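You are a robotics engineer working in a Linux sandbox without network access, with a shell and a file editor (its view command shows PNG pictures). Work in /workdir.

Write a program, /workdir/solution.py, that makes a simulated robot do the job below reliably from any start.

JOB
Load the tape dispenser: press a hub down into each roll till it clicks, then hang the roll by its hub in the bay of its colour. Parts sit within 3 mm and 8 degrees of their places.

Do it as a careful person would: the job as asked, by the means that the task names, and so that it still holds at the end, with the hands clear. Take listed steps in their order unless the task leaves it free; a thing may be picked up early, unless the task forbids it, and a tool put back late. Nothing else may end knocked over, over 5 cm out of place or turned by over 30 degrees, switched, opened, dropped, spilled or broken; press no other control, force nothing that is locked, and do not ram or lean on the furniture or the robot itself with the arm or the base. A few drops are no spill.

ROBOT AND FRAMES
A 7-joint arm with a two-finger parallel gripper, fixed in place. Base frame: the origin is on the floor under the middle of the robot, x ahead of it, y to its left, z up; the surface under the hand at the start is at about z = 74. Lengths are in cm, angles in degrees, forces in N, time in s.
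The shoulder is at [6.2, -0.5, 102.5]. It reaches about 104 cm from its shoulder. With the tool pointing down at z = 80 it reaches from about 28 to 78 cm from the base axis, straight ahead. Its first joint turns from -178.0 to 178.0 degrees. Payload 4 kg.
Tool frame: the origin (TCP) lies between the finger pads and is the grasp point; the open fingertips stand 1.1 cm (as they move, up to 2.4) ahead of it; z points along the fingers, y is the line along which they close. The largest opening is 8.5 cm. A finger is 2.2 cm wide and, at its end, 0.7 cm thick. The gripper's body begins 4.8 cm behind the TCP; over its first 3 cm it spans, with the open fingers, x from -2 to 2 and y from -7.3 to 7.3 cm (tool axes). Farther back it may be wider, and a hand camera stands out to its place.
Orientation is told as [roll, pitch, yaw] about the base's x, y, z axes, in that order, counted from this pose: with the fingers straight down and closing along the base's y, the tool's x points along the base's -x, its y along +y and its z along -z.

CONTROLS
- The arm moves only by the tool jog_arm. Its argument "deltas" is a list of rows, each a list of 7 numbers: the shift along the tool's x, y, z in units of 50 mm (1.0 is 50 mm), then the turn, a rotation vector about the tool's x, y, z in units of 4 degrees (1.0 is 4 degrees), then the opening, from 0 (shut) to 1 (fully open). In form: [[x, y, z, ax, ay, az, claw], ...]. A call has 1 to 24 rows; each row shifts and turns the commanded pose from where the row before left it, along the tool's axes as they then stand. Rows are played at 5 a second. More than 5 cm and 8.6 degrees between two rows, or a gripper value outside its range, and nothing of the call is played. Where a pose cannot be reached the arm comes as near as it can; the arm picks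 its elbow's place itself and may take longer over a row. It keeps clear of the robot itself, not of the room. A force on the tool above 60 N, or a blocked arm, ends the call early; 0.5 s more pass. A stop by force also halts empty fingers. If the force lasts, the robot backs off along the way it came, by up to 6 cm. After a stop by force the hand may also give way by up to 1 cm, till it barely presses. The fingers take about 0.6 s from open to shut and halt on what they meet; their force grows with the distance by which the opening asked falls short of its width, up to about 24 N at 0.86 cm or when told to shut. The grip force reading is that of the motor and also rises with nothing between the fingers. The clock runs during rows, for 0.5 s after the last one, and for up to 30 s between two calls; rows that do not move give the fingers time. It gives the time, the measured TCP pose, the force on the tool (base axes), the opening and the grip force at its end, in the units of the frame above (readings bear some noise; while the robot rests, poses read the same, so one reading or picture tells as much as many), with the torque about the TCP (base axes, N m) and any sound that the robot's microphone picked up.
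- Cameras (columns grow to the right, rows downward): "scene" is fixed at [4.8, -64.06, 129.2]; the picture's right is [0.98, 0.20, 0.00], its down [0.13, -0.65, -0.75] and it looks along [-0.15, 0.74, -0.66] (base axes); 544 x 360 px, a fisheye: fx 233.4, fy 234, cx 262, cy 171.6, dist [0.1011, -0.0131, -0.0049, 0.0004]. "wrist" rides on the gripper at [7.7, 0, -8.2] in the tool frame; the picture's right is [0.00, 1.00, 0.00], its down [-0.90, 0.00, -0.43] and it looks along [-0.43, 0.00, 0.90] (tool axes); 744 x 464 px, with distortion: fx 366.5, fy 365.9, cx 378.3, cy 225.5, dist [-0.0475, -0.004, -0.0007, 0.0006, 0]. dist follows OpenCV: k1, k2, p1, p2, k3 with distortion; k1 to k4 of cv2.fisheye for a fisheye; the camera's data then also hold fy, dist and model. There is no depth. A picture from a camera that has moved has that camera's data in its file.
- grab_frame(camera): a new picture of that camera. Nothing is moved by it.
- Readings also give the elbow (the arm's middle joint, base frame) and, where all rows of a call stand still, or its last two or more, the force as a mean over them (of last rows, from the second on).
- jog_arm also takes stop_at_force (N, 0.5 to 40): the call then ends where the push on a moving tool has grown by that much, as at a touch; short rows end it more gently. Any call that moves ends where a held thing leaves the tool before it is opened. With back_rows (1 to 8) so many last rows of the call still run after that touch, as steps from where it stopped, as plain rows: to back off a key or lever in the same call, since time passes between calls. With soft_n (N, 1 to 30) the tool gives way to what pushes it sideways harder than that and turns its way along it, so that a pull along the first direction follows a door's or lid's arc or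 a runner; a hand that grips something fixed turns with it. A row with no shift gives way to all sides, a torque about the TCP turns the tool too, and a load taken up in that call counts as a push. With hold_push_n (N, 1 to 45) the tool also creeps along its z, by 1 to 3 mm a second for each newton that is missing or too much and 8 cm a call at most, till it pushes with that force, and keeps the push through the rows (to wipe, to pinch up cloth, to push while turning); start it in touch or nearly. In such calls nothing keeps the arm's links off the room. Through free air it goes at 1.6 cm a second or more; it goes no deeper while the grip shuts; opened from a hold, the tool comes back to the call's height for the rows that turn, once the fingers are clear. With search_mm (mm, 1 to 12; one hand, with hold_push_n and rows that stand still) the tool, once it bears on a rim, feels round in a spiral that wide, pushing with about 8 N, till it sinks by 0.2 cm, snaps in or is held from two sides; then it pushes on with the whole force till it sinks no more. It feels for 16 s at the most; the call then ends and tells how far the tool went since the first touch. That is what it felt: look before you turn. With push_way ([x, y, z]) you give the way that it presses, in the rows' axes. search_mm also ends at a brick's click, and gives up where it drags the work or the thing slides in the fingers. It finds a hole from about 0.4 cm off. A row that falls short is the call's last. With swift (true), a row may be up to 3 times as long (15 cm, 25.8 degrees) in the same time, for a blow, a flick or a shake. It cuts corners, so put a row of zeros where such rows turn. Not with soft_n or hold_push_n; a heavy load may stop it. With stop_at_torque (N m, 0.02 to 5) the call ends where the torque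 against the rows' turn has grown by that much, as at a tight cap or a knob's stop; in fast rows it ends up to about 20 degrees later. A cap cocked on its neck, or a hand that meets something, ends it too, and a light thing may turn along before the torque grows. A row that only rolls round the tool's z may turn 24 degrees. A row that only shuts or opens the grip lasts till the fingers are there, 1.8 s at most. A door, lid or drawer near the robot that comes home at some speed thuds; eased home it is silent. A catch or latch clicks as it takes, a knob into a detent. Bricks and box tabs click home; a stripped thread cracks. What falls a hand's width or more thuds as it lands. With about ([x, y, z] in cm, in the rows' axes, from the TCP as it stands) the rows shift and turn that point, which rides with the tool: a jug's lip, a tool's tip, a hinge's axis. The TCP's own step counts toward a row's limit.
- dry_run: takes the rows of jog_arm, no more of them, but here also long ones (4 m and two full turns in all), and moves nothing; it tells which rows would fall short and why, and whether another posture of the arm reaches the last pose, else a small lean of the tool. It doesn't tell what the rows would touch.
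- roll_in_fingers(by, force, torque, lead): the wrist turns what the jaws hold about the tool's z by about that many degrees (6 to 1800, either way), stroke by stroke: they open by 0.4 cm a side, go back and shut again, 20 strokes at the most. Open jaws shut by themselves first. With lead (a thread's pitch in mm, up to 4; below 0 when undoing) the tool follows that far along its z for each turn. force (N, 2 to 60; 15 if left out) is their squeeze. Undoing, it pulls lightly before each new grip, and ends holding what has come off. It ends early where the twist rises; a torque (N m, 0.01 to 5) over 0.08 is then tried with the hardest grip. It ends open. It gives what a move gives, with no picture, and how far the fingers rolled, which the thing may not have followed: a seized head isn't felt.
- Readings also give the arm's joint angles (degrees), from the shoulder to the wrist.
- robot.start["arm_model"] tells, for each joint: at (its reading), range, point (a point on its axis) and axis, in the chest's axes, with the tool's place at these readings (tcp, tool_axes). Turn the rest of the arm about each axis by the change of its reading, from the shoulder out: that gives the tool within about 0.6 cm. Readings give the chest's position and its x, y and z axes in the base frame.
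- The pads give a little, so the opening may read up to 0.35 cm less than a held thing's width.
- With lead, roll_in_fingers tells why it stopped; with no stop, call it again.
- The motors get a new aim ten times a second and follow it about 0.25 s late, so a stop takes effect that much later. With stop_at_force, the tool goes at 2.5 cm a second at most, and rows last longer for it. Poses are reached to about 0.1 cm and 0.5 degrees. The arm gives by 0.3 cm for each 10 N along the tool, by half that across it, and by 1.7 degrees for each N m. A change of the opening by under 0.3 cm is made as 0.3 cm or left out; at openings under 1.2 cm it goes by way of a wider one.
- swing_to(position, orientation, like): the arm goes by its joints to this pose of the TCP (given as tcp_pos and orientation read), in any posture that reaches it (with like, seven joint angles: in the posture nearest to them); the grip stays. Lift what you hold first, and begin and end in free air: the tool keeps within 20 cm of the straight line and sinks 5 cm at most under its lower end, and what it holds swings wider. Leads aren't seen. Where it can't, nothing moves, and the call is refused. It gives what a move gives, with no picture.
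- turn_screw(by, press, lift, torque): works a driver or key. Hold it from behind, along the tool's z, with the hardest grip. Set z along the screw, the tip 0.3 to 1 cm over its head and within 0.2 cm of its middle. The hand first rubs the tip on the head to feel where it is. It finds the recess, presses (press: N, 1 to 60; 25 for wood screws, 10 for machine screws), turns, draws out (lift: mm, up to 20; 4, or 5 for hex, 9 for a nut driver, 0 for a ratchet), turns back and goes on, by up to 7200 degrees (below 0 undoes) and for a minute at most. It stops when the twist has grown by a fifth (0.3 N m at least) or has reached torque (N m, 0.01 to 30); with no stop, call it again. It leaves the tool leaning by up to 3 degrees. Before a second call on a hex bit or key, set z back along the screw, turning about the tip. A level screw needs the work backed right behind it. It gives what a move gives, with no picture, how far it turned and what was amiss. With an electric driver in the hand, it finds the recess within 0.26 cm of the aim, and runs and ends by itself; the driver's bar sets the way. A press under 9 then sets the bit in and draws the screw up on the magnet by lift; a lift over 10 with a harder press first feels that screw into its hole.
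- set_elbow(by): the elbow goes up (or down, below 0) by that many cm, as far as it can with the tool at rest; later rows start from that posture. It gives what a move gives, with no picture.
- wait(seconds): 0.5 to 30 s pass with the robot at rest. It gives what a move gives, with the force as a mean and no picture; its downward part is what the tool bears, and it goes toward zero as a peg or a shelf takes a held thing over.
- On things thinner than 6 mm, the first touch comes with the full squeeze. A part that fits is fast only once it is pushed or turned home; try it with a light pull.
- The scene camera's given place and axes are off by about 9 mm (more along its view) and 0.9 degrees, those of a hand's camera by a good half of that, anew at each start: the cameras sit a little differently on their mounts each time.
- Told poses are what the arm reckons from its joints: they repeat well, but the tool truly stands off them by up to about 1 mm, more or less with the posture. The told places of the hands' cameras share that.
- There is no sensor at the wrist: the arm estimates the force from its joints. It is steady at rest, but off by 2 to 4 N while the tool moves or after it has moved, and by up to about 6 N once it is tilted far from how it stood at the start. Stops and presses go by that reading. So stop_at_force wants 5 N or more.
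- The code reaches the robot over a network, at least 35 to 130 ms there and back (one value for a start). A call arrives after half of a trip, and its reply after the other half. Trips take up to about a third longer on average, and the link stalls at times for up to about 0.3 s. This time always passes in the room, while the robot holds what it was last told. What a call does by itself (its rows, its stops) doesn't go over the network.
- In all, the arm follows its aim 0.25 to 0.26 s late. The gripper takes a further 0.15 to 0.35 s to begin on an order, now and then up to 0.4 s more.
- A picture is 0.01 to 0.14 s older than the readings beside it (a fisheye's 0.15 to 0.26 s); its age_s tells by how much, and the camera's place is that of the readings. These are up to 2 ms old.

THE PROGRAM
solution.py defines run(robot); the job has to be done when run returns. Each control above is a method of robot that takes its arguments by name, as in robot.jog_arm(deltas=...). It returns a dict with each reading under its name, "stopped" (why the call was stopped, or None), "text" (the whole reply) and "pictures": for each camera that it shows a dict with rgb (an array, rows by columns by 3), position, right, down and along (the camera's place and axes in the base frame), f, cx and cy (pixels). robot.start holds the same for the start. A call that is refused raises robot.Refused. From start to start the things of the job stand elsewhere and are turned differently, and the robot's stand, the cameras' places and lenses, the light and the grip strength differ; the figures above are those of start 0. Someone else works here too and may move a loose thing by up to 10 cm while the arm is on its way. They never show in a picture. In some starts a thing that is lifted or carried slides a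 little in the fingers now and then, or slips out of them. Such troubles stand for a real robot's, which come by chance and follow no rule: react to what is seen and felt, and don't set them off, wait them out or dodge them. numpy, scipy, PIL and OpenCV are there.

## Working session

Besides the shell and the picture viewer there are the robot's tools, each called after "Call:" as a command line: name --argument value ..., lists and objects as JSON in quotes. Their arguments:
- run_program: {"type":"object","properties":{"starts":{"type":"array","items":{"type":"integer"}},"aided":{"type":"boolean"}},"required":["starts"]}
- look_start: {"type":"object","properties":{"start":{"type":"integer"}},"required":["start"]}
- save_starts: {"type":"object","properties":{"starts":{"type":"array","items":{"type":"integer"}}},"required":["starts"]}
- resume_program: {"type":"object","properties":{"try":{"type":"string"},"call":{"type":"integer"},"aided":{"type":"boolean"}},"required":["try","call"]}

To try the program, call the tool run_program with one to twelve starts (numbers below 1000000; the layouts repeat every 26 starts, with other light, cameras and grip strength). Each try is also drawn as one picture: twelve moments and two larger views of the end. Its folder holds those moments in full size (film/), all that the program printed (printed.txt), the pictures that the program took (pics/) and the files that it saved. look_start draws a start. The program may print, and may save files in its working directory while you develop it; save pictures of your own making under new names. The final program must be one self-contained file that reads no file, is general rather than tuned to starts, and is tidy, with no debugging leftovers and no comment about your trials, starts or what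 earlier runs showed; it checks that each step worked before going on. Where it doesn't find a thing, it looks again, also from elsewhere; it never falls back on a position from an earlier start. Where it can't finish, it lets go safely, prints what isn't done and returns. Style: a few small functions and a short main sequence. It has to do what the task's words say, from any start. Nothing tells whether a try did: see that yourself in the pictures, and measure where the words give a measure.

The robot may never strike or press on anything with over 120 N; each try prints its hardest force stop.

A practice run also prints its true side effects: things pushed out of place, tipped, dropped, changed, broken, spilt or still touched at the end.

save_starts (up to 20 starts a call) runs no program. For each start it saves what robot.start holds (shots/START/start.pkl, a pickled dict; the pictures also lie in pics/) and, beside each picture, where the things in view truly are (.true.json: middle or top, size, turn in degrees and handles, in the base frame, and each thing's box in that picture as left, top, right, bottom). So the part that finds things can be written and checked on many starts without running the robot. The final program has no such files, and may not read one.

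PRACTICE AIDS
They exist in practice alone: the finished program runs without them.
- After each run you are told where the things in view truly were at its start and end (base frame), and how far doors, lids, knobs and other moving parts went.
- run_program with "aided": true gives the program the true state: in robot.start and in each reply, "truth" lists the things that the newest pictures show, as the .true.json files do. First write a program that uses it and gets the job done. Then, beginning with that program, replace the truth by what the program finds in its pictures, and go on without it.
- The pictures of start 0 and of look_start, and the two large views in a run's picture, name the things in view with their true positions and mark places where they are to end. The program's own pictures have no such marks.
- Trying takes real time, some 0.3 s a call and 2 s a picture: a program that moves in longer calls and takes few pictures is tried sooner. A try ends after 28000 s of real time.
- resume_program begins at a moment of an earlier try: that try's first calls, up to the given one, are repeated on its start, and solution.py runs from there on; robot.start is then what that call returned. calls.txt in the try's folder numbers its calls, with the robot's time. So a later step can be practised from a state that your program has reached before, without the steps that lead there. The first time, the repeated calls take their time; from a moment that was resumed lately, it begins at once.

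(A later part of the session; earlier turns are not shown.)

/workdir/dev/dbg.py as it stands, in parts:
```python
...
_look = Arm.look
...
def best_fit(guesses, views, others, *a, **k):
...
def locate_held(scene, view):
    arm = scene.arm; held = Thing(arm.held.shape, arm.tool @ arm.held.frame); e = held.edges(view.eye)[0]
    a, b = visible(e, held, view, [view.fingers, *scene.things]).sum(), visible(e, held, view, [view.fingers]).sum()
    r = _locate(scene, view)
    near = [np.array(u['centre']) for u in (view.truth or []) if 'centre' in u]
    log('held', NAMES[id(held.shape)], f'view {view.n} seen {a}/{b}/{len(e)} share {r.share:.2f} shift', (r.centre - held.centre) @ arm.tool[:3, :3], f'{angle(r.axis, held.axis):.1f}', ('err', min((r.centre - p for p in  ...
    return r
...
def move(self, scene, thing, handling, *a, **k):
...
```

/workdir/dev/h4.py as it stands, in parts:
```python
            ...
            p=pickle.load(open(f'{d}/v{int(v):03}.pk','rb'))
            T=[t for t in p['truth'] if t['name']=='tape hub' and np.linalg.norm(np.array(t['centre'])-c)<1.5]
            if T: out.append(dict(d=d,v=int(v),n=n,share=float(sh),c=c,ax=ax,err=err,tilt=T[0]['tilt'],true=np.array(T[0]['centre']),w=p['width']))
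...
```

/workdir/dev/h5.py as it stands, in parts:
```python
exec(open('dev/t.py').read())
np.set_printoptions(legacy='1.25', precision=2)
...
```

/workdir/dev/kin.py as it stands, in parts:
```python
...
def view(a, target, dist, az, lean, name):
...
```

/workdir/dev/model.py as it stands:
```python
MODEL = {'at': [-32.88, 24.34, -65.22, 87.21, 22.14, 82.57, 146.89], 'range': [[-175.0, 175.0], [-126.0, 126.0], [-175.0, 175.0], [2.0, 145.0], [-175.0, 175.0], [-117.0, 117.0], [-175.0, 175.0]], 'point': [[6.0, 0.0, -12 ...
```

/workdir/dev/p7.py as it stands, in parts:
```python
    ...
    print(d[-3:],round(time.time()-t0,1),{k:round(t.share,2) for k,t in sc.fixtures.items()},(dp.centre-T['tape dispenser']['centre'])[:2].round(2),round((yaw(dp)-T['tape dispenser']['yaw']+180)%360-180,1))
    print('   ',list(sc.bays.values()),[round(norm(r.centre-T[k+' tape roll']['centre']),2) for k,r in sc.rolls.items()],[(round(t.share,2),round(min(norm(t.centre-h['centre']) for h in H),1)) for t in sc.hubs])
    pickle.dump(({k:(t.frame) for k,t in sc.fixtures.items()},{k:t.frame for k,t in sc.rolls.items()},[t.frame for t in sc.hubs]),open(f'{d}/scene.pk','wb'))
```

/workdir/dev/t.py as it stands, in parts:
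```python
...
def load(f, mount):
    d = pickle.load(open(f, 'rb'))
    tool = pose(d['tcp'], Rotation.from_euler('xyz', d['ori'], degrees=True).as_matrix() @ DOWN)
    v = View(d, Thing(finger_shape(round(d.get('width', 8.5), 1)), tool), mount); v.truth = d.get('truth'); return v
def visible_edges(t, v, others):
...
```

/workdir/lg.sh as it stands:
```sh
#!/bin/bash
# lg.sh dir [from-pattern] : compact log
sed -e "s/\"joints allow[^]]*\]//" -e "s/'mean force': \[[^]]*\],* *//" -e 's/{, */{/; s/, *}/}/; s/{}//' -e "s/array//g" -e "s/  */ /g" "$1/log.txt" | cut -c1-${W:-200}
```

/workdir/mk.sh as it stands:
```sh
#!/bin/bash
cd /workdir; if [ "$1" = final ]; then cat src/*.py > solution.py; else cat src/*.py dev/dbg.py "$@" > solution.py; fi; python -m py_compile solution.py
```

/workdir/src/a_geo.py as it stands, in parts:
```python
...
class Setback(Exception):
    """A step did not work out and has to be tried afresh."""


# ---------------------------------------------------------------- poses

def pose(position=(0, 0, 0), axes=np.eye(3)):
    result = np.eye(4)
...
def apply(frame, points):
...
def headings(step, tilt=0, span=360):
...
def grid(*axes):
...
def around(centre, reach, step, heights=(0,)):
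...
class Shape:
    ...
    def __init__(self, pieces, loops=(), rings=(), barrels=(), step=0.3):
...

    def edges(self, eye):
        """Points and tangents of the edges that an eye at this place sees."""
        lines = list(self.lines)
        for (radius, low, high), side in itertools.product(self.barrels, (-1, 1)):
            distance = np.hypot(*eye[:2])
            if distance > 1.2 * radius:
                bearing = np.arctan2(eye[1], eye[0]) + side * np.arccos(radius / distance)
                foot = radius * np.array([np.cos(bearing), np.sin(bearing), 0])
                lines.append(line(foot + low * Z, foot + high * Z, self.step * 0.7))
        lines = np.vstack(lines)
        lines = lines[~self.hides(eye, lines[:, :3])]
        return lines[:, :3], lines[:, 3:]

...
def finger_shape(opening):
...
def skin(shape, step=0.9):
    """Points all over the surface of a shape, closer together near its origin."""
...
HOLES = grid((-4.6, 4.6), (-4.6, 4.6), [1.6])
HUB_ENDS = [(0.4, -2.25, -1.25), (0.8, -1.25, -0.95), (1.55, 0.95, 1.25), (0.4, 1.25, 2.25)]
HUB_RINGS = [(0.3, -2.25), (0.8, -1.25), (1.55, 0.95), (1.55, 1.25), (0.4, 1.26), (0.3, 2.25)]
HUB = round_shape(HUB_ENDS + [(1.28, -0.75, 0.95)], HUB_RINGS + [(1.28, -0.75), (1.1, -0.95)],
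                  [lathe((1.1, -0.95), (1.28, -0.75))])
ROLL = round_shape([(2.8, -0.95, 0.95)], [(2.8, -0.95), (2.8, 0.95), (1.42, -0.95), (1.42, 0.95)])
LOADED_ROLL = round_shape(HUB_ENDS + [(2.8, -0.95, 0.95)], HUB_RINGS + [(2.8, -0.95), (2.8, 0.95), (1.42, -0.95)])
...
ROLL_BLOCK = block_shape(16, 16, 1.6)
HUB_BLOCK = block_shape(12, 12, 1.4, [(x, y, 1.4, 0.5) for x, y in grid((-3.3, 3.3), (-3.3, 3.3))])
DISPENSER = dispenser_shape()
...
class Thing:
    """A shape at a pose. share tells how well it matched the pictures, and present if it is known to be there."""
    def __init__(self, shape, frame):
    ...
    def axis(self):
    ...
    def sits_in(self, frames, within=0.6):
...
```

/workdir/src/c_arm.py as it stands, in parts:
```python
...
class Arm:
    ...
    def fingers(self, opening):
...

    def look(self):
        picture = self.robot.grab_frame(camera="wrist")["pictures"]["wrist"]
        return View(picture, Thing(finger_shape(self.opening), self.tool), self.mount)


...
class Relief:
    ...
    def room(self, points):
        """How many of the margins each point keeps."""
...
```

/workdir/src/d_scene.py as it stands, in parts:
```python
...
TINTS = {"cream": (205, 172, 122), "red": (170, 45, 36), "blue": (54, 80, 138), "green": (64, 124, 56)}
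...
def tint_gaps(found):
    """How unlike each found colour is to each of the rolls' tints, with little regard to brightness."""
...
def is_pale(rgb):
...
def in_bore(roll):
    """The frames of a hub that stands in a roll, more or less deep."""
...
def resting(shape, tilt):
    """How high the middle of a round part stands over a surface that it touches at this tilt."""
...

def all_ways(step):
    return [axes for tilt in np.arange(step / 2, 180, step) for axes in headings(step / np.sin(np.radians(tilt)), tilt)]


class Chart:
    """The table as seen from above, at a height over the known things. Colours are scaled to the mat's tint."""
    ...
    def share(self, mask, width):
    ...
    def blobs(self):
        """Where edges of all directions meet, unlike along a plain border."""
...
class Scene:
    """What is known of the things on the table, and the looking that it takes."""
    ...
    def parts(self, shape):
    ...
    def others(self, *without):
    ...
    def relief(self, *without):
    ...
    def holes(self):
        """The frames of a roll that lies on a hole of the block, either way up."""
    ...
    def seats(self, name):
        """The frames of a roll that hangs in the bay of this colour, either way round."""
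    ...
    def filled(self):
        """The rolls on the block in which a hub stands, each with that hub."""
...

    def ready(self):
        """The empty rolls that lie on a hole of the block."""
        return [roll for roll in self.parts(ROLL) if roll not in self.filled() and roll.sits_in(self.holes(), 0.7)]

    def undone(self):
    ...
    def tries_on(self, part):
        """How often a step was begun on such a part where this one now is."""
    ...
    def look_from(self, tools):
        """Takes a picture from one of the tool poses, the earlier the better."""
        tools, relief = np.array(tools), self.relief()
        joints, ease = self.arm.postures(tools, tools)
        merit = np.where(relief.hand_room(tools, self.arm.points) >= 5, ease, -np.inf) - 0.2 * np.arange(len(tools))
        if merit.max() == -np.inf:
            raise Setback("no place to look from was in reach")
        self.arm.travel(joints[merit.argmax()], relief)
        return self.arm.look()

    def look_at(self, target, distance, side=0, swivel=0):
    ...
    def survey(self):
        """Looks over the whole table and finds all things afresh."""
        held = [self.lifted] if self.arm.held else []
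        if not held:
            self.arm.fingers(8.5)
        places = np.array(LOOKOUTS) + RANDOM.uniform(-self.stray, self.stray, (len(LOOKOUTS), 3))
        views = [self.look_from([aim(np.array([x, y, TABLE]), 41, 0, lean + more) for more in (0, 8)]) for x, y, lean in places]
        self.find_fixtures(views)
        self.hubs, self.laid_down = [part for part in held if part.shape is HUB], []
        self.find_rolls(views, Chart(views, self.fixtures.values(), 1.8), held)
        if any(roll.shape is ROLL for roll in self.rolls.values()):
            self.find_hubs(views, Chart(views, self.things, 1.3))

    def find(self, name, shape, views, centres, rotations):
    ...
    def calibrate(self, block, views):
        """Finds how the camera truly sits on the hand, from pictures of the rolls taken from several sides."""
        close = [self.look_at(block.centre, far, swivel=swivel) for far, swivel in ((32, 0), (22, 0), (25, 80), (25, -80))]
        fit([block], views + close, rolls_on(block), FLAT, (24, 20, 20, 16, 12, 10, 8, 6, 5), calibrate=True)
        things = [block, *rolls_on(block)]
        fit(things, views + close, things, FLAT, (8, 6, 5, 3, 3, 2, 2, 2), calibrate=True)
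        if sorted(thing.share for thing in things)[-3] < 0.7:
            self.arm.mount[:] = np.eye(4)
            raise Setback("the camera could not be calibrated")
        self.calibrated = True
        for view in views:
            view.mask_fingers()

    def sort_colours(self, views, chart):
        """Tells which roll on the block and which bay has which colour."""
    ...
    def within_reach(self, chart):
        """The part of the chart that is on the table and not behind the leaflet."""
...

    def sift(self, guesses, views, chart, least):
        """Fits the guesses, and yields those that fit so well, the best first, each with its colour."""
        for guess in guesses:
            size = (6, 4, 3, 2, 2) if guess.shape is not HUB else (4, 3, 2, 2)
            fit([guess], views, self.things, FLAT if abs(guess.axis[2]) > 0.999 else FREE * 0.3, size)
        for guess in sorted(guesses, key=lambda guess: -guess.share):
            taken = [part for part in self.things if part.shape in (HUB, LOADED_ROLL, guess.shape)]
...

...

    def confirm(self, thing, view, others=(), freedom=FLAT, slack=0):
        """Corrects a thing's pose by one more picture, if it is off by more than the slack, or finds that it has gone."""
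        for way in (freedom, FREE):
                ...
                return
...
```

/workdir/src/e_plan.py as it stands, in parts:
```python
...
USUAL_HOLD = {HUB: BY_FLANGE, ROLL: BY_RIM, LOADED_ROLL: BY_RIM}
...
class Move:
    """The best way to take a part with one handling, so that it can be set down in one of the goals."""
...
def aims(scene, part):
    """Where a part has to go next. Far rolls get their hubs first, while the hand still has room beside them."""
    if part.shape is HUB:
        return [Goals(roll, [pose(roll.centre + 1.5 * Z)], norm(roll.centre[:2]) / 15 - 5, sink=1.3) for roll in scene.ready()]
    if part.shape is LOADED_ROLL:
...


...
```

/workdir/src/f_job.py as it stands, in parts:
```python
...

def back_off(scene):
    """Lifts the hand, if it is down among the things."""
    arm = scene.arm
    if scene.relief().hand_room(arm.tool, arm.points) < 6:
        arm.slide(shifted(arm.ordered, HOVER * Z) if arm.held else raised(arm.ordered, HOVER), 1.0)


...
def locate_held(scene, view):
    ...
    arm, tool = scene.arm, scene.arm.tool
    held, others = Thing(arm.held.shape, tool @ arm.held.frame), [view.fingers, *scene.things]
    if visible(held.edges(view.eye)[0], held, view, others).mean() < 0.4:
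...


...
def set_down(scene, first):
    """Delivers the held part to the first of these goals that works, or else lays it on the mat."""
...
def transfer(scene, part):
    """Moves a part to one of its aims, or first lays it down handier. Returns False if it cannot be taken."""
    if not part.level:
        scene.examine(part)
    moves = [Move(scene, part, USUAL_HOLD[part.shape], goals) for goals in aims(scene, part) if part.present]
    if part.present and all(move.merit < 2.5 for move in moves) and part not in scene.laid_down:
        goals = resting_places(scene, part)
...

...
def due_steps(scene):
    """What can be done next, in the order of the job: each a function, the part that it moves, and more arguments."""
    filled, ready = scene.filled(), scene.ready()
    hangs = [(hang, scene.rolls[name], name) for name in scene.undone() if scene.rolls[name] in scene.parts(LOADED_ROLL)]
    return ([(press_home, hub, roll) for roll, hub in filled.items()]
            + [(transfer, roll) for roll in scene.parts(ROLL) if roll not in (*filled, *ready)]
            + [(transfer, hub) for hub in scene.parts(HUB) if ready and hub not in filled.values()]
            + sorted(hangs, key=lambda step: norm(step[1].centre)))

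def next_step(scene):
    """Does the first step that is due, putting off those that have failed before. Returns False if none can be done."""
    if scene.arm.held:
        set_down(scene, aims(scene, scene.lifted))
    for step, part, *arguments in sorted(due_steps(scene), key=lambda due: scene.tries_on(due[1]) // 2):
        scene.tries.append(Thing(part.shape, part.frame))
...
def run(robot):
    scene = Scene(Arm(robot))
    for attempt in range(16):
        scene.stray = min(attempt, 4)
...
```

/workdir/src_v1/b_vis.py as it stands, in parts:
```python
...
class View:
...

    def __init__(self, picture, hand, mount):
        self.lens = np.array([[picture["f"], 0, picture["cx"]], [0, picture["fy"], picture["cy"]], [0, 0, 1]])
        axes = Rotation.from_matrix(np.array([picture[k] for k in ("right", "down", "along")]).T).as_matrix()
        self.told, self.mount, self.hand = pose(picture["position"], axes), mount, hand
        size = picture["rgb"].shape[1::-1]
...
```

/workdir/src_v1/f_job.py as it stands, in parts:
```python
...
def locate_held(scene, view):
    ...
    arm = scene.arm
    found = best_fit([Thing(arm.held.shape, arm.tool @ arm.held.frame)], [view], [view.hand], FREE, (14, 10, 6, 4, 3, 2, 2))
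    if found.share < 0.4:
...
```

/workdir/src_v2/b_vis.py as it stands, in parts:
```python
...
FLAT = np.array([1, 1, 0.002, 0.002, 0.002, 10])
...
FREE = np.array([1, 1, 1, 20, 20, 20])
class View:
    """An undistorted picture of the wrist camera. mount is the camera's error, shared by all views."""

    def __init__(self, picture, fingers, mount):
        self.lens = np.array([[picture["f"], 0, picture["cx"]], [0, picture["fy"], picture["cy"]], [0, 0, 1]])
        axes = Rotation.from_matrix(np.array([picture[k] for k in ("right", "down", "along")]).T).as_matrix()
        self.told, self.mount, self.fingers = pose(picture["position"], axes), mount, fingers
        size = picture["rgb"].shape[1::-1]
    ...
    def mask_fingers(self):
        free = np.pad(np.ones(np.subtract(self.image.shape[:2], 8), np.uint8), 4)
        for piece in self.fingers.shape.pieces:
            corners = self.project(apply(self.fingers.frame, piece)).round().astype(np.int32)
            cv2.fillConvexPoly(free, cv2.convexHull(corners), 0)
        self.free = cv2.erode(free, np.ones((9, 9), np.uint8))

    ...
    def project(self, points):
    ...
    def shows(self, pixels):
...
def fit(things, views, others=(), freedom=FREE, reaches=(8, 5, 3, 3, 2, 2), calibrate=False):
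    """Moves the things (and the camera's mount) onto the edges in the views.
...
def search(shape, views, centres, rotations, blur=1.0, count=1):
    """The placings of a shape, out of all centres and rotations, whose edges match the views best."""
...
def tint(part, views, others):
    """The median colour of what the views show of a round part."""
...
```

```bash
cd /workdir; cp -r src src_v3; python - <<'E'
import re
def sub(f, a, b, n=1):
    s = open(f).read(); assert s.count(a) >= 1, (f, a); s = s.replace(a, b) if n == 0 else s.replace(a, b, n); open(f, 'w').write(s)
B, C, D, E, F = ('src/' + x for x in ('b_vis.py', 'c_arm.py', 'd_scene.py', 'e_plan.py', 'f_job.py'))
sub(B, 'def __init__(self, picture, fingers, mount):', 'def __init__(self, picture, hand, mount):')
sub(B, 'self.told, self.mount, self.fingers = pose(picture["position"], axes), mount, fingers', 'self.told, self.mount, self.hand = pose(picture["position"], axes), mount, hand')
sub(B, 'mask_fingers', 'mask_hand', 0)
sub(B, '''        for piece in self.fingers.shape.pieces:
            corners = self.project(apply(self.fingers.frame, piece)).round().astype(np.int32)
            cv2.fillConvexPoly(free, cv2.convexHull(corners), 0)
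''', '''        for corners in (apply(thing.frame, piece) for thing in self.hand for piece in thing.shape.pieces):
            cv2.fillConvexPoly(free, cv2.convexHull(self.project(corners).round().astype(np.int32)), 0)
''')
sub(C, '''    def look(self):
        picture = self.robot.grab_frame(camera="wrist")["pictures"]["wrist"]
        return View(picture, Thing(finger_shape(self.opening), self.tool), self.mount)
''', '''    def look(self, past=None):
        """Takes a picture, in which the fingers are masked, and the held part too if the look is to go past it."""
        picture = self.robot.grab_frame(camera="wrist")["pictures"]["wrist"]
        held = [Thing(past.shape, self.tool @ past.frame)] if past else []
        return View(picture, [Thing(finger_shape(self.opening), self.tool), *held], self.mount)
''')
sub(D, 'mask_fingers', 'mask_hand', 0)
sub(D, 'return self.arm.look()', 'return self.arm.look(past=self.arm.held)')
sub(F, '[view.fingers, *scene.things]', 'view.hand + scene.things')
sub(D, '''    def ready(self):
        """The empty rolls that lie on a hole of the block."""
        return [roll for roll in self.parts(ROLL) if roll not in self.filled() and roll.sits_in(self.holes(), 0.7)]
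''', '''    def strayed(self):
        """The empty rolls that do not lie on a hole of the block."""
        return [roll for roll in self.parts(ROLL) if roll not in self.filled() and not roll.sits_in(self.holes(), 0.7)]

    def ready_for(self, hub):
        """The rolls that lie on a hole of the block, with no other hub in or on them."""
        rivals = [other for other in self.parts(HUB) if other is not hub]
        return [roll for roll in self.parts(ROLL) if roll.sits_in(self.holes(), 0.7) and roll.apart_from(rivals)]
''')
sub('src/a_geo.py', '''    def edges(self, eye):
        points, tangents = self.shape.edges(apply''', '''    def apart_from(self, things):
        return all(norm(self.centre - thing.centre) > 3.5 for thing in things)

    def edges(self, eye):
        points, tangents = self.shape.edges(apply''')
s = open(D).read()
a, b = s.index('    def sift('), s.index('    def confirm(')
s = s[:a] + '''    def sift(self, guesses, views, suits):
        """Fits the guesses, and yields those that suit and prove to be real, the best first."""
        for guess in guesses:
            fit([guess], views, self.things, FLAT if abs(guess.axis[2]) > 0.999 else FREE * 0.3, (4, 3, 3, 2, 2))
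        false = []
        for guess in sorted(guesses, key=lambda guess: -guess.share):
            known = [part for part in self.things if part.shape in (HUB, LOADED_ROLL, guess.shape)]
            if guess.share > 0.36 and len(false) < 5 and guess.apart_from(known + false) and suits(guess):
                if self.is_certain(guess) or self.examine(guess) and guess.apart_from(known) and suits(guess):
                    yield guess
                else:
                    false.append(guess)

    def is_certain(self, part):
        """Whether a part can do without a closer look: it fits well, stands as it should and has given no trouble."""
        orderly = part.level or any(part.sits_in(self.seats(name)) for name in TINTS)
        return orderly and part.share > 0.6 and not self.tries_on(part)

    def examine(self, part):
        """Looks closely at a part from three sides, to learn just how it lies. Returns whether it is there."""
        if not self.arm.held:
            self.arm.fingers(8.5)
            views = [self.look_at(part.centre, 20, side) for side in (-8, 0, 8)]
            centres = around(part.centre, 1.2, 0.15, (-0.4, 0, 0.4))
            guesses = search(part.shape, views, centres, all_ways(12.5), blur=1.4, count=8)
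            found = best_fit([*guesses, Thing(part.shape, part.frame)], views, self.others(part), FREE)
            part.frame, part.share = found.frame, found.share
        return part.share > 0.48

    def find_rolls(self, views, chart, held):
        """Looks for each roll where it was last seen, then in the holes and bays and wherever its colour shows."""
        def suits(found):
            gaps = tint_gaps(tint(found, views, self.things) * chart.balance)
            return gaps.argmin() == colour and is_supported(found, self.relief())

        if not self.rolls:
            self.sort_colours(views, chart)
        for roll in self.rolls.values():
            roll.present = False
        for widely, (colour, roll) in itertools.product((False, True), enumerate(self.rolls.values())):
            if not roll.present and roll not in held:
                guesses = self.roll_guesses(roll.shape, views, chart, colour) if widely else [Thing(roll.shape, roll.frame)]
                for found in itertools.islice(self.sift(guesses, views, suits), 1):
                    roll.frame, roll.share, roll.present = found.frame, found.share, True

    def roll_guesses(self, shape, views, chart, colour):
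        unlike = chart.share(tint_gaps(chart.rgb)[..., colour].clip(max=0.5), 2.8) + ~self.within_reach(chart)
        ground = chart.ground.reshape(-1, 3)[np.argsort(unlike.ravel())[:700]]
        centres = np.vstack([ground + height * Z for height in np.arange(1.0, 5.6, 0.6)])
        sockets = self.holes() + [seat for name in TINTS for seat in self.seats(name)]
        return [Thing(shape, frame) for frame in sockets] + search(shape, views, centres, all_ways(20), blur=2, count=25)

    def find_hubs(self, views, chart, count):
        """Looks for so many hubs: lying about wherever a pale spot shows, or standing in their block or in a roll."""
        likely = self.within_reach(chart) & chart.blobs() & (chart.share(is_pale(chart.rgb), 1.2) > 0.7)
        ground = (chart.ground[likely][:, None] + grid((-0.1, 0.1), (-0.1, 0.1), [0])).reshape(-1, 3)
        guesses = [Thing(HUB, pose(place)) for place in apply(self.fixtures["hub block"].frame, HUB_STANDS)]
        guesses += [Thing(HUB, frame) for roll in self.parts(ROLL) for frame in in_bore(roll)]
        for tilt in (81, 139):
            guesses += search(HUB, views, ground + resting(HUB, tilt), headings(10, tilt), count=30)
        found = self.sift(guesses, views, lambda hub: is_pale(tint(hub, views, self.things) * chart.balance))
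        for hub in itertools.islice(found, count):
            self.hubs.append(hub)

''' + s[b:]
open(D, 'w').write(s)
sub(D, '''        if any(roll.shape is ROLL for roll in self.rolls.values()):
            self.find_hubs(views, Chart(views, self.things, 1.3))
''', '''        missing = sum(roll.shape is ROLL for roll in self.rolls.values()) - len(self.hubs)
        if missing:
            self.find_hubs(views, Chart(views, self.things, 1.3), missing)
''')
sub(D, '''def all_ways(step):''', '''def is_supported(roll, relief):
    """Whether a roll rests on what is under it, neither up in the air nor sunk into it."""
    whole, tape = (apply(roll.frame, skin(shape)) for shape in (roll.shape, ROLL))
    return relief.room(whole).min() < 3 and np.quantile((tape - relief.ground(tape))[:, 2], 0.05) > -0.5


def all_ways(step):''')
sub('src/a_geo.py', 'HUB_ENDS = ', 'HUB_STANDS = grid((-3.3, 3.3), (-3.3, 3.3), [2.65])\nHUB_ENDS = ')
sub('src/a_geo.py', '[(x, y, 1.4, 0.5) for x, y in grid((-3.3, 3.3), (-3.3, 3.3))]', '[(x, y, 1.4, 0.5) for x, y, _ in HUB_STANDS]')
sub(E, 'for roll in scene.ready()]', 'for roll in scene.ready_for(part)]')
sub(F, '''    if not part.level:
        scene.examine(part)
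    moves = [Move(scene, part, USUAL_HOLD[part.shape], goals) for goals in aims(scene, part) if part.present]
    if part.present and all(move.merit < 2.5''', '''    moves = [Move(scene, part, USUAL_HOLD[part.shape], goals) for goals in aims(scene, part)]
    if all(move.merit < 2.5''')
sub(F, '''            back_off(scene)
            return True
        back_off(scene)
''', '''            back_off(scene)
            if not goals.target and not scene.examine(part):
                raise Setback("a part did not stay where it was laid")
            return True
        back_off(scene)
''')
sub(F, '''    filled, ready = scene.filled(), scene.ready()
''', '''    filled = scene.filled()
''')
sub(F, '''            + [(transfer, roll) for roll in scene.parts(ROLL) if roll not in (*filled, *ready)]
            + [(transfer, hub) for hub in scene.parts(HUB) if ready and hub not in filled.values()]
''', '''            + [(transfer, roll) for roll in scene.strayed()]
            + [(transfer, hub) for hub in scene.parts(HUB) if hub not in filled.values() and scene.ready_for(hub)]
''')
sub(F, '''    if scene.arm.held:
        set_down(scene, aims(scene, scene.lifted))
    for step''', '''    for step''')
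sub(F, '''            back_off(scene)
            scene.survey()
''', '''            back_off(scene)
            if scene.arm.held:
                scene.survey()
                set_down(scene, aims(scene, scene.lifted))
            scene.survey()
''')
sub(F, 'range(16)', 'range(30)')
sub('dev/dbg.py', 'def look(self):\n    v = _look(self)', 'def look(self, past=None):\n    v = _look(self, past)')
sub('dev/dbg.py', '[view.fingers, *scene.things]', 'view.hand + scene.things'); sub('dev/dbg.py', '[view.fingers]', 'view.hand')
sub('dev/t.py', "Thing(finger_shape(round(d.get('width', 8.5), 1)), tool)", "[Thing(finger_shape(round(d.get('width', 8.5), 1)), tool)]", 0)
E
./mk.sh; tail -c 200 src/e_plan.py | od -c | tail -3; head -c 30 src/f_job.py | od -c
```

```text
0000260   s   k   e   w   )   ,       -   1   2   )   ]   ,       s   i
0000300   n   k   =   0   .   3   )  \n
0000310
0000000  \n  \n   #       -   -   -   -   -   -   -   -   -   -   -   -
0000020   -   -   -   -   -   -   -   -   -   -   -   -   -   -
0000036
```

```bash
cd /workdir; python - <<'E'
def sub(f, a, b, n=1):
    s = open(f).read(); assert s.count(a) >= 1, (f, a); s = s.replace(a, b) if n == 0 else s.replace(a, b, n); open(f, 'w').write(s)
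D='src/d_scene.py'
sub('src/a_geo.py', '''has to be tried afresh."""
''', '''has to be tried afresh."""


class OutOfReach(Setback):
    """The arm cannot get to where it would have to be."""
''')
sub(D, 'raise Setback("no place to look from was in reach")', 'raise OutOfReach("no place to look from was in reach")')
sub(D, '''        if not self.arm.held:
            self.arm.fingers(8.5)
            views = [self.look_at(part.centre, 20, side) for side in (-8, 0, 8)]
            centres = around(part.centre, 1.2, 0.15, (-0.4, 0, 0.4))
            guesses = search(part.shape, views, centres, all_ways(12.5), blur=1.4, count=8)
            found = best_fit([*guesses, Thing(part.shape, part.frame)], views, self.others(part), FREE)
            part.frame, part.share = found.frame, found.share
        return part.share > 0.48
''', '''        self.arm.fingers(8.5)
        try:
            views = [self.look_at(part.centre, 20, side) for side in (-8, 0, 8)]
        except OutOfReach:
            return False
        centres = around(part.centre, 1.2, 0.15, (-0.4, 0, 0.4))
        guesses = search(part.shape, views, centres, all_ways(12.5), blur=1.4, count=8)
        found = best_fit([*guesses, Thing(part.shape, part.frame)], views, self.others(part), FREE)
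        part.frame, part.share = found.frame, found.share
        return part.share > 0.48
''')
sub(D, '''                if self.is_certain(guess) or self.examine(guess) and guess.apart_from(known) and suits(guess):
''', '''                if self.is_trusted(guess) or self.examine(guess) and guess.apart_from(known) and suits(guess):
''')
sub(D, '''    def is_certain(self, part):
        """Whether a part can do without a closer look: it fits well, stands as it should and has given no trouble."""
        orderly = part.level or any(part.sits_in(self.seats(name)) for name in TINTS)
        return orderly and part.share > 0.6 and not self.tries_on(part)
''', '''    def is_trusted(self, part):
        """Whether a part does without a closer look: it fits well and has given no trouble, or the hand is full."""
        orderly = part.level or any(part.sits_in(self.seats(name)) for name in TINTS)
        return bool(self.arm.held) or orderly and part.share > 0.6 and not self.tries_on(part)
''')
E
cut -c1-200 dev/model.py | head -20; head -20 dev/x2.py; ./lg.sh runs/017_start138 | grep -B8 -A6 "does not stand" | cut -c1-150
```

```text
MODEL = {'at': [-32.88, 24.34, -65.22, 87.21, 22.14, 82.57, 146.89], 'range': [[-175.0, 175.0], [-126.0, 126.0], [-175.0, 175.0], [2.0, 145.0], [-175.0, 175.0], [-117.0, 117.0], [-175.0, 175.0]], 'poi

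def run(robot):
    st = dict(robot.start); st['arm_model'] = MODEL
    class R:
        start = st; Refused = robot.Refused
        def __getattr__(self, n): return getattr(robot, n)
    arm = Arm(R()); arm.asked = 1.6
    def state(tag):
        r = arm.reply; t = robot.grab_frame(camera='wrist')['truth']
        near = [(u['name'][:9], u['centre'], u['tilt']) for u in t if 'centre' in u and norm(np.subtract(u['centre'][:2], (72.4, 33.4))) < 1.5]
        print(tag, r['time'], r['tcp_pos'], 'F', r['force'], 'w', r['gripper_width'], r.get('heard'), r['stopped'], near)
    axes = arm.tool[:3, :3]; print(axes.round(2))
    lower(arm, pose((73.10, 33.83, 80.97), axes), 6); state('touch')
    arm.slide(shifted(arm.ordered, 0.2 * Z), 0.3)
    arm.fingers(0); state('grip')
    arm.slide(shifted(arm.ordered, np.array([-0.47 + 0.25, -0.05, 0])), 0.1); state('moved')
    arm.play([np.zeros(6)] * 4, hold_push_n=28, search_mm=4, push_way=(-Z @ axes).tolist()); state('search'); print(arm.reply['text'][:900])
    arm.ordered = arm.tool
    arm.fingers(1.6); state('open')
    arm.slide(raised(arm.tool, 7), 1); state('up')
[347] < transfer 1.0
[347] > press_home
[349] #143 jog 2 [67.47, 36.24, 87.95] F [0.3, -1.3, -2.0] w 1.8 
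[355] look 35 #146 [31. 58. 1. 44. -1. 68. -1.]
[355] fit ROLL_BLOCK view 35 share 0.80 [62.38 32.66 74.61] [0. 0. 1.] moved [0.01 0.01 0. ] 0.0 ('err', ([ 0.18, -0.04, -0.79]))
[355] fit ROLL view 35 share 0.81 [67.52 36.58 77.15] [ 0. -0. 1.] moved [ 0.23 -0.33 -0. ] 0.0 ('err', ([ 0.12, -0.02, 0.05]))
[355] fit HUB view 35 share 0.49 [67.86 37.2 79.33] [-0. 0. 1.] moved [0.57 0.3 1.98] 0.0 ('err', ([0.56, 0.5 , 0.93]))
[355] fit HUB view 35 share 0.54 [68.06 37.27 78.97] [-0.14 -0.05 0.99] moved [0.77 0.36 1.61] 8.6 ('err', ([0.76, 0.57, 0.57]))
[355] SETBACK a hub does not stand straight in its roll
[355] > back_off
[355] > survey
[358] #147 jog 2 [67.47, 36.98, 87.97] F [0.5, 0.0, -0.7] w 8.52 
[362] look 36 #149 [-27. 20. 2. 87. -13. 55. 34.]
[365] look 37 #151 [ 10. 12. -2. 97. 6. 50. -14.]
[368] look 38 #153 [ 43. 28. 0. 74. 17. 62. -49.]
```

```bash
cd /workdir; cat > dev/res.py <<'E'

_run2 = run
def run(robot):
    st = dict(robot.start); st['arm_model'] = MODEL
    class R:
        start = st; Refused = robot.Refused
        def __getattr__(self, n): return getattr(robot, n)
    _sort = Scene.sort_colours
    def sort_colours(self, views, chart):
        _sort(self, views, chart)
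        T = [t for v in views for t in v.truth]
        for k, r in self.rolls.items():
            c = [t['centre'] for t in T if t['name'] == k + ' tape roll']
            if c and any(t['name'] == 'tape hub' and norm(np.subtract(t['centre'], c[0])) < 0.11 for t in T): r.shape = LOADED_ROLL
    Scene.sort_colours = sort_colours
    _run2(R())
E
./mk.sh dev/model.py dev/res.py; ls runs/017_start138 | grep -v -E "^(v|f)[0-9]"; sed -n '144,147p' runs/017_start138/calls.txt | cut -c1-150
```

```text
calls.txt
film
film.png
log.txt
pics
printed.txt
solution.py
144 352.0 s swing_to
145 355.3 s swing_to
146 355.4 s grab_frame
147 357.8 s jog_arm
```

Call:
resume_program --try "017_start138" --call 146 --aided true

```text
start 138: the program ran to its end; ended at 908 s after 233 calls; force stops 0; side effects: none; picture: runs/018_start138/film.png
truly, at the start (base frame, cm): tape dispenser middle [63.8, 10.0, 77.1], turned -94.0 degrees; cream tape roll middle [67.1, 37.0, 77.1], turned -94.0 degrees; red tape roll middle [58.0, 37.6, 77.1], turned -94.0 degrees; blue tape roll middle [66.5, 27.8, 77.1], turned -94.0 degrees; green tape roll middle [57.3, 28.4, 77.1], turned -94.0 degrees; tape hub middle [46.5, -5.4, 75.9], turned -6.0 degrees; tape hub middle [46.4, -11.0, 75.9], turned -53.0 degrees; tape hub middle [62.6, -8.6, 77.2], turned -94.0 degrees; tape hub middle [62.1, -15.2, 77.2], turned -94.0 degrees; hub block middle [59.1, -11.7, 75.3], turned -94.0 degrees; green craft board middle [68.6, 9.7, 74.3], turned -94.0 degrees; dispenser leaflet middle [86.1, 8.4, 87.9], turned -94.0 degrees
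truly, at the end (base frame, cm): tape dispenser middle [63.8, 10.0, 77.1], turned -94.0 degrees; cream tape roll middle [66.2, 18.0, 78.8], turned 176.0 degrees; red tape roll middle [65.8, 12.7, 78.8], turned 176.0 degrees; blue tape roll middle [65.4, 7.2, 78.8], turned 176.0 degrees; green tape roll middle [65.1, 1.8, 78.8], turned 176.0 degrees; tape hub middle [66.2, 18.0, 78.8], turned -4.0 degrees; tape hub middle [65.8, 12.7, 78.8], turned 176.0 degrees; tape hub middle [65.4, 7.2, 78.8], turned 176.0 degrees; tape hub middle [65.1, 1.8, 78.8], turned -4.0 degrees; hub block middle [59.1, -11.7, 75.3], turned -94.0 degrees; dispenser leaflet middle [86.1, 8.4, 87.9], turned -94.0 degrees; green craft board middle [68.6, 9.7, 74.3], turned -94.0 degrees; sticky pad middle [56.9, -53.7, 76.2], turned -90.0 degrees
Looking again: a hub did not click.
All four rolls hang in their bays.
```

```bash
cd /workdir; W=190 ./lg.sh runs/018_start138 | grep -E "fit (HUB|ROLL) |survey \{'cream|survey \[|SETB|> (press|transfer|hang)|move" | grep -v "^.*fit ROLL_BLOCK" | head -40 | cut -c1-150; ./lg.sh runs/018_start138 | grep -B22 "did not click" | cut -c1-220
```

```text
[405] fit MAT view 5 share 0.74 [68.7 9.55 74. ] [ 0. -0. 1.] moved [-0.21 0.11 0. ] 0.0 ('err', ([ 0.1 , -0.15, -0.3 ]))
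[405] fit LEAFLET view 5 share 0.78 [76.84 9.03 74.61] [-0. 0. 1.] moved [0.04 0.23 0.01] 0.0 ('err', ([ 8.24, -0.67, 0.31]))
[405] fit HUB_BLOCK view 5 share 0.89 [ 59.13 -11.82 74.61] [-0. -0. 1.] moved [-0.07 0.18 0.01] 0.0 ('err', ([ 0.03, -0.12, -0.69]))
[405] fit DISPENSER view 5 share 0.81 [63.93 9.94 74.63] [-0. 0. 1.] moved [-0.07 -0.06 0.03] 0.0 ('err', ([ 0.13, -0.06, -2.47]))
[405] fit ROLL view 5 share 0.92 [57.46 28.4 77.15] [0. 0. 1.] moved [ 0. 0.02 -0. ] 0.0 ('err', ([0.16, 0. , 0.05]))
[405] fit ROLL view 5 share 0.80 [58.03 37.49 77.16] [0. 0. 1.] moved [-0.09 -0.07 0. ] 0.0 ('err', ([ 0.13, -0.01, 0.06]))
[405] fit ROLL view 5 share 0.82 [66.69 27.82 77.15] [-0. 0. 1.] moved [ 0.05 0.09 -0. ] 0.0 ('err', ([ 0.19, -0.08, 0.05]))
[405] fit ROLL view 5 share 0.84 [67.54 36.56 77.15] [-0. -0. 1.] moved [ 0.05 0.06 -0. ] 0.0 ('err', ([ 0.14, -0.04, 0.05]))
[437] fit HUB view 12 share 0.53 [67.41 36.97 78.22] [-0.11 0.19 0.98] moved [0.05 0.43 0.47] 9.4 ('err', ([ 0.11, 0.27, -0.18]))
[437] survey {'cream': ([67.5, 36.6, 77.1], 0, 0.83, True), 'red': ([58.0, 37.5, 77.2], 0, 0.92, True), 'blue': ([66.7, 27.8, 77.2], 0, 0.91, True), '
[437] survey [([62.2, -15.4, 77.3], 0, 0.82), ([67.4, 37.0, 78.2], 12, 0.53)]
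[437] > transfer
[437] move w3.1 merit 5.3 lean 0 [57.46 28.4 78.65]
[449] fit HUB view 13 share 0.81 [ 62.17 -15.36 77.26] [-0. -0. 1.] moved [-0.03 0. -0. ] 0.0 ('err', ([ 0.07, -0.16, 0.06]))
[463] fit HUB view 14 share 0.81 [57.49 28.39 85.82] [0. 0. 1.] moved [ 0.08 -0. 0.14] 0.0 ('err', ([ 0.09, -0.01, 0.02]))
[463] fit ROLL view 14 share 0.84 [57.47 28.37 77.15] [0. 0. 1.] moved [ 0.01 -0.03 -0. ] 0.0 ('err', ([ 0.17, -0.03, 0.05]))
[466] fit HUB view 15 share 0.79 [57.45 28.4 81.6 ] [ 0. -0. 1.] moved [-0.05 -0.02 -0.01] 0.0 ('err', ([ 0.15, -0.1 , 0. ]))
[472] fit HUB view 16 share 0.77 [57.51 28.39 78.17] [ 0. -0. 1.] moved [ 0.05 -0. 0.05] 0.0 ('err', ([ 0.11, -0.11, 0.07]))
[476] > press_home
[483] fit ROLL view 17 share 0.77 [57.51 28.43 77.15] [-0. 0. 1.] moved [ 0.05 0.03 -0. ] 0.0 ('err', ([0.11, 0.03, 0.05]))
[483] fit HUB view 17 share 0.75 [57.52 28.48 77.32] [ 0. -0. 1.] moved [ 0.07 0.08 -0.03] 0.0 ('err', ([ 0.12, -0.02, 0.02]))
[502] > transfer
[502] move w3.1 merit 4.0 lean 20 [67.54 36.56 78.65]
[509] fit HUB view 18 share 0.71 [67.19 36.96 78.22] [0.02 0.22 0.98] moved [-0.22 -0.02 0. ] 7.7 ('err', ([-0.11, 0.26, -0.18]))
[524] fit HUB view 19 share 0.36 [67.59 36.63 85.96] [0. 0. 1.] moved [0.06 0.06 0.28] 0.0 ('err', ([0.19, 0.43, 0.26]))
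[524] fit HUB view 19 share 0.58 [67.16 36.4 85.26] [0.25 0.16 0.96] moved [-1.9 -1.07 -0.21] 1.1 ('err', ([-0.24, 0.2 , -0.44]))
[524] fit ROLL view 19 share 0.73 [67.5 36.51 77.15] [-0. -0. 1.] moved [-0.04 -0.05 -0. ] 0.0 ('err', ([0.1 , 0.01, 0.05]))
[533] fit HUB view 20 share 0.62 [67.45 36.53 86.09] [-0. 0. 1.] moved [-0.01 0.01 0.5 ] 0.0 ('err', ([0.35, 0.23, 0.09]))
[533] fit ROLL view 20 share 0.70 [67.46 36.5 77.15] [-0. -0. 1.] moved [-0.08 -0.05 0. ] 0.0 ('err', ([0.06, 0. , 0.05]))
[535] fit HUB view 21 share 0.60 [67.54 36.57 81.84] [-0. 0.01 1. ] moved [0.02 0.04 0.26] 0.0 ('err', ([0.34, 0.27, 0.24]))
[541] fit HUB view 22 share 0.50 [67.48 36.6 78.56] [0. 0. 1.] moved [-0.03 0.02 -0.18] 0.0 ('err', ([0.38, 0.3 , 0.16]))
[541] fit HUB view 22 share 0.57 [67.49 36.49 77.72] [0. 0.06 1. ] moved [ 0.01 -0.11 -0.74] 3.1 ('err', ([0.39, 0.29, 0.62]))
[545] > press_home
[554] fit ROLL view 23 share 0.78 [67.24 36.2 77.15] [-0. -0. 1.] moved [-0.3 -0.36 -0. ] 0.0 ('err', ([0.14, 0. , 0.05]))
[554] fit HUB view 23 share 0.53 [67.51 36.63 78.26] [-0. 0. 1.] moved [-0.03 0.08 0.92] 0.0 ('err', ([ 0.31, 0.23, -0.14]))
[597] SETBACK a hub did not click
[642] fit ROLL view 32 share 0.47 [ 54.57 -12.44 79.02] [-0.98 0.08 0.17] moved [0.16 0.55 0.94] 1.8 ('err', ([-4.53, -0.74, 3.72]))
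[654] fit ROLL view 35 share 0.73 [67.84 36.66 77.16] [0. 0. 1.] moved [ 0. -0.14 0.01] 6.3 ('err', ([ 0.14, -0.04, 0.06]))
[679] fit HUB view 38 share 0.80 [67.82 36.68 77.51] [-0.01 0.01 1. ] moved [0.14 0.12 0.15] 6.2 ('err', ([ 0.12, -0.02, 0.11]))
[679] survey {'cream': ([67.8, 36.7, 77.2], 0, 0.73, True), 'red': ([58.1, 37.5, 77.2], 0, 0.91, True), 'blue': ([66.7, 27.8, 77.2], 0, 0.92, True), '
[554] fit ROLL_BLOCK view 23 share 0.83 [62.37 32.66 74.6 ] [0. 0. 1.] moved [-0.03 -0.06 0. ] 0.0 ('err', ([ 0.17, -0.04, -0.8 ]))
[554] fit ROLL view 23 share 0.78 [67.24 36.2 77.15] [-0. -0. 1.] moved [-0.3 -0.36 -0. ] 0.0 ('err', ([0.14, 0. , 0.05]))
[554] fit HUB view 23 share 0.53 [67.51 36.63 78.26] [-0. 0. 1.] moved [-0.03 0.08 0.92] 0.0 ('err', ([ 0.31, 0.23, -0.14]))
[554] > lower 6
[556] #85 jog 8 12 [67.48, 36.31, 84.46] F [-0.3, -0.7, 1.8] w 1.83 
[556] off [ 0.05 -0. -0. ] 0.3
[561] #86 jog 22 6 [67.43, 36.22, 82.41] F [1.4, -1.4, 2.0] w 1.83 {'stopped': 'stopped in row 20: the force on the tool changed by as much as was asked; the commanded po'}
[561] off [ 0. -0.09 1.15] 0.4
[561] < lower 1.15
[562] #87 jog 2 [67.33, 36.3, 82.48] F [2.0, -1.9, 1.2] w 0.81 
[564] #88 jog 8 [67.46, 36.99, 82.42] F [0.2, -2.9, -0.5] w 0.81 
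[564] off [-0.02 0.05 0.01] 0.5
[570] #89 jog 24 30 [67.53, 37.13, 81.94] F [-10.1, -7.2, 26.4] w 0.81 
[570] off [0.05 0.19 2.33] 1.1
[572] #90 jog 6 [67.41, 36.97, 82.4] F [0.2, -0.9, -0.7] w 0.81 
[572] off [-0.07 0.03 -0.01] 0.6
[589] #91 jog 4 [67.6, 36.37, 81.53] F [0.5, 3.2, 5.4] w 0.81 {'the tool went since the first touch': [0.14, -0.64, -0.51]}
[594] #92 jog 24 30 [67.71, 36.62, 81.52] F [-2.9, -2.2, 3.4] w 0.81 {'stopped': 'stopped in row 24: the force on the tool changed by as much as was asked; the commanded po'}
[594] off [0.11 0.25 2.79] 0.8
[595] #93 jog 1 [67.69, 36.45, 81.53] F [-0.4, 0.6, 2.6] w 0.81 
[595] off [0.09 0.08 0. ] 0.4
[597] #94 jog 2 [67.65, 36.36, 81.44] F [1.0, 0.2, 0.6] w 1.77 
[597] SETBACK a hub did not click
```

```bash
cd /workdir; ./mk.sh; df -h . | tail -1
```

```text
/dev/vda        252G  4.8G   77G   6% /
```

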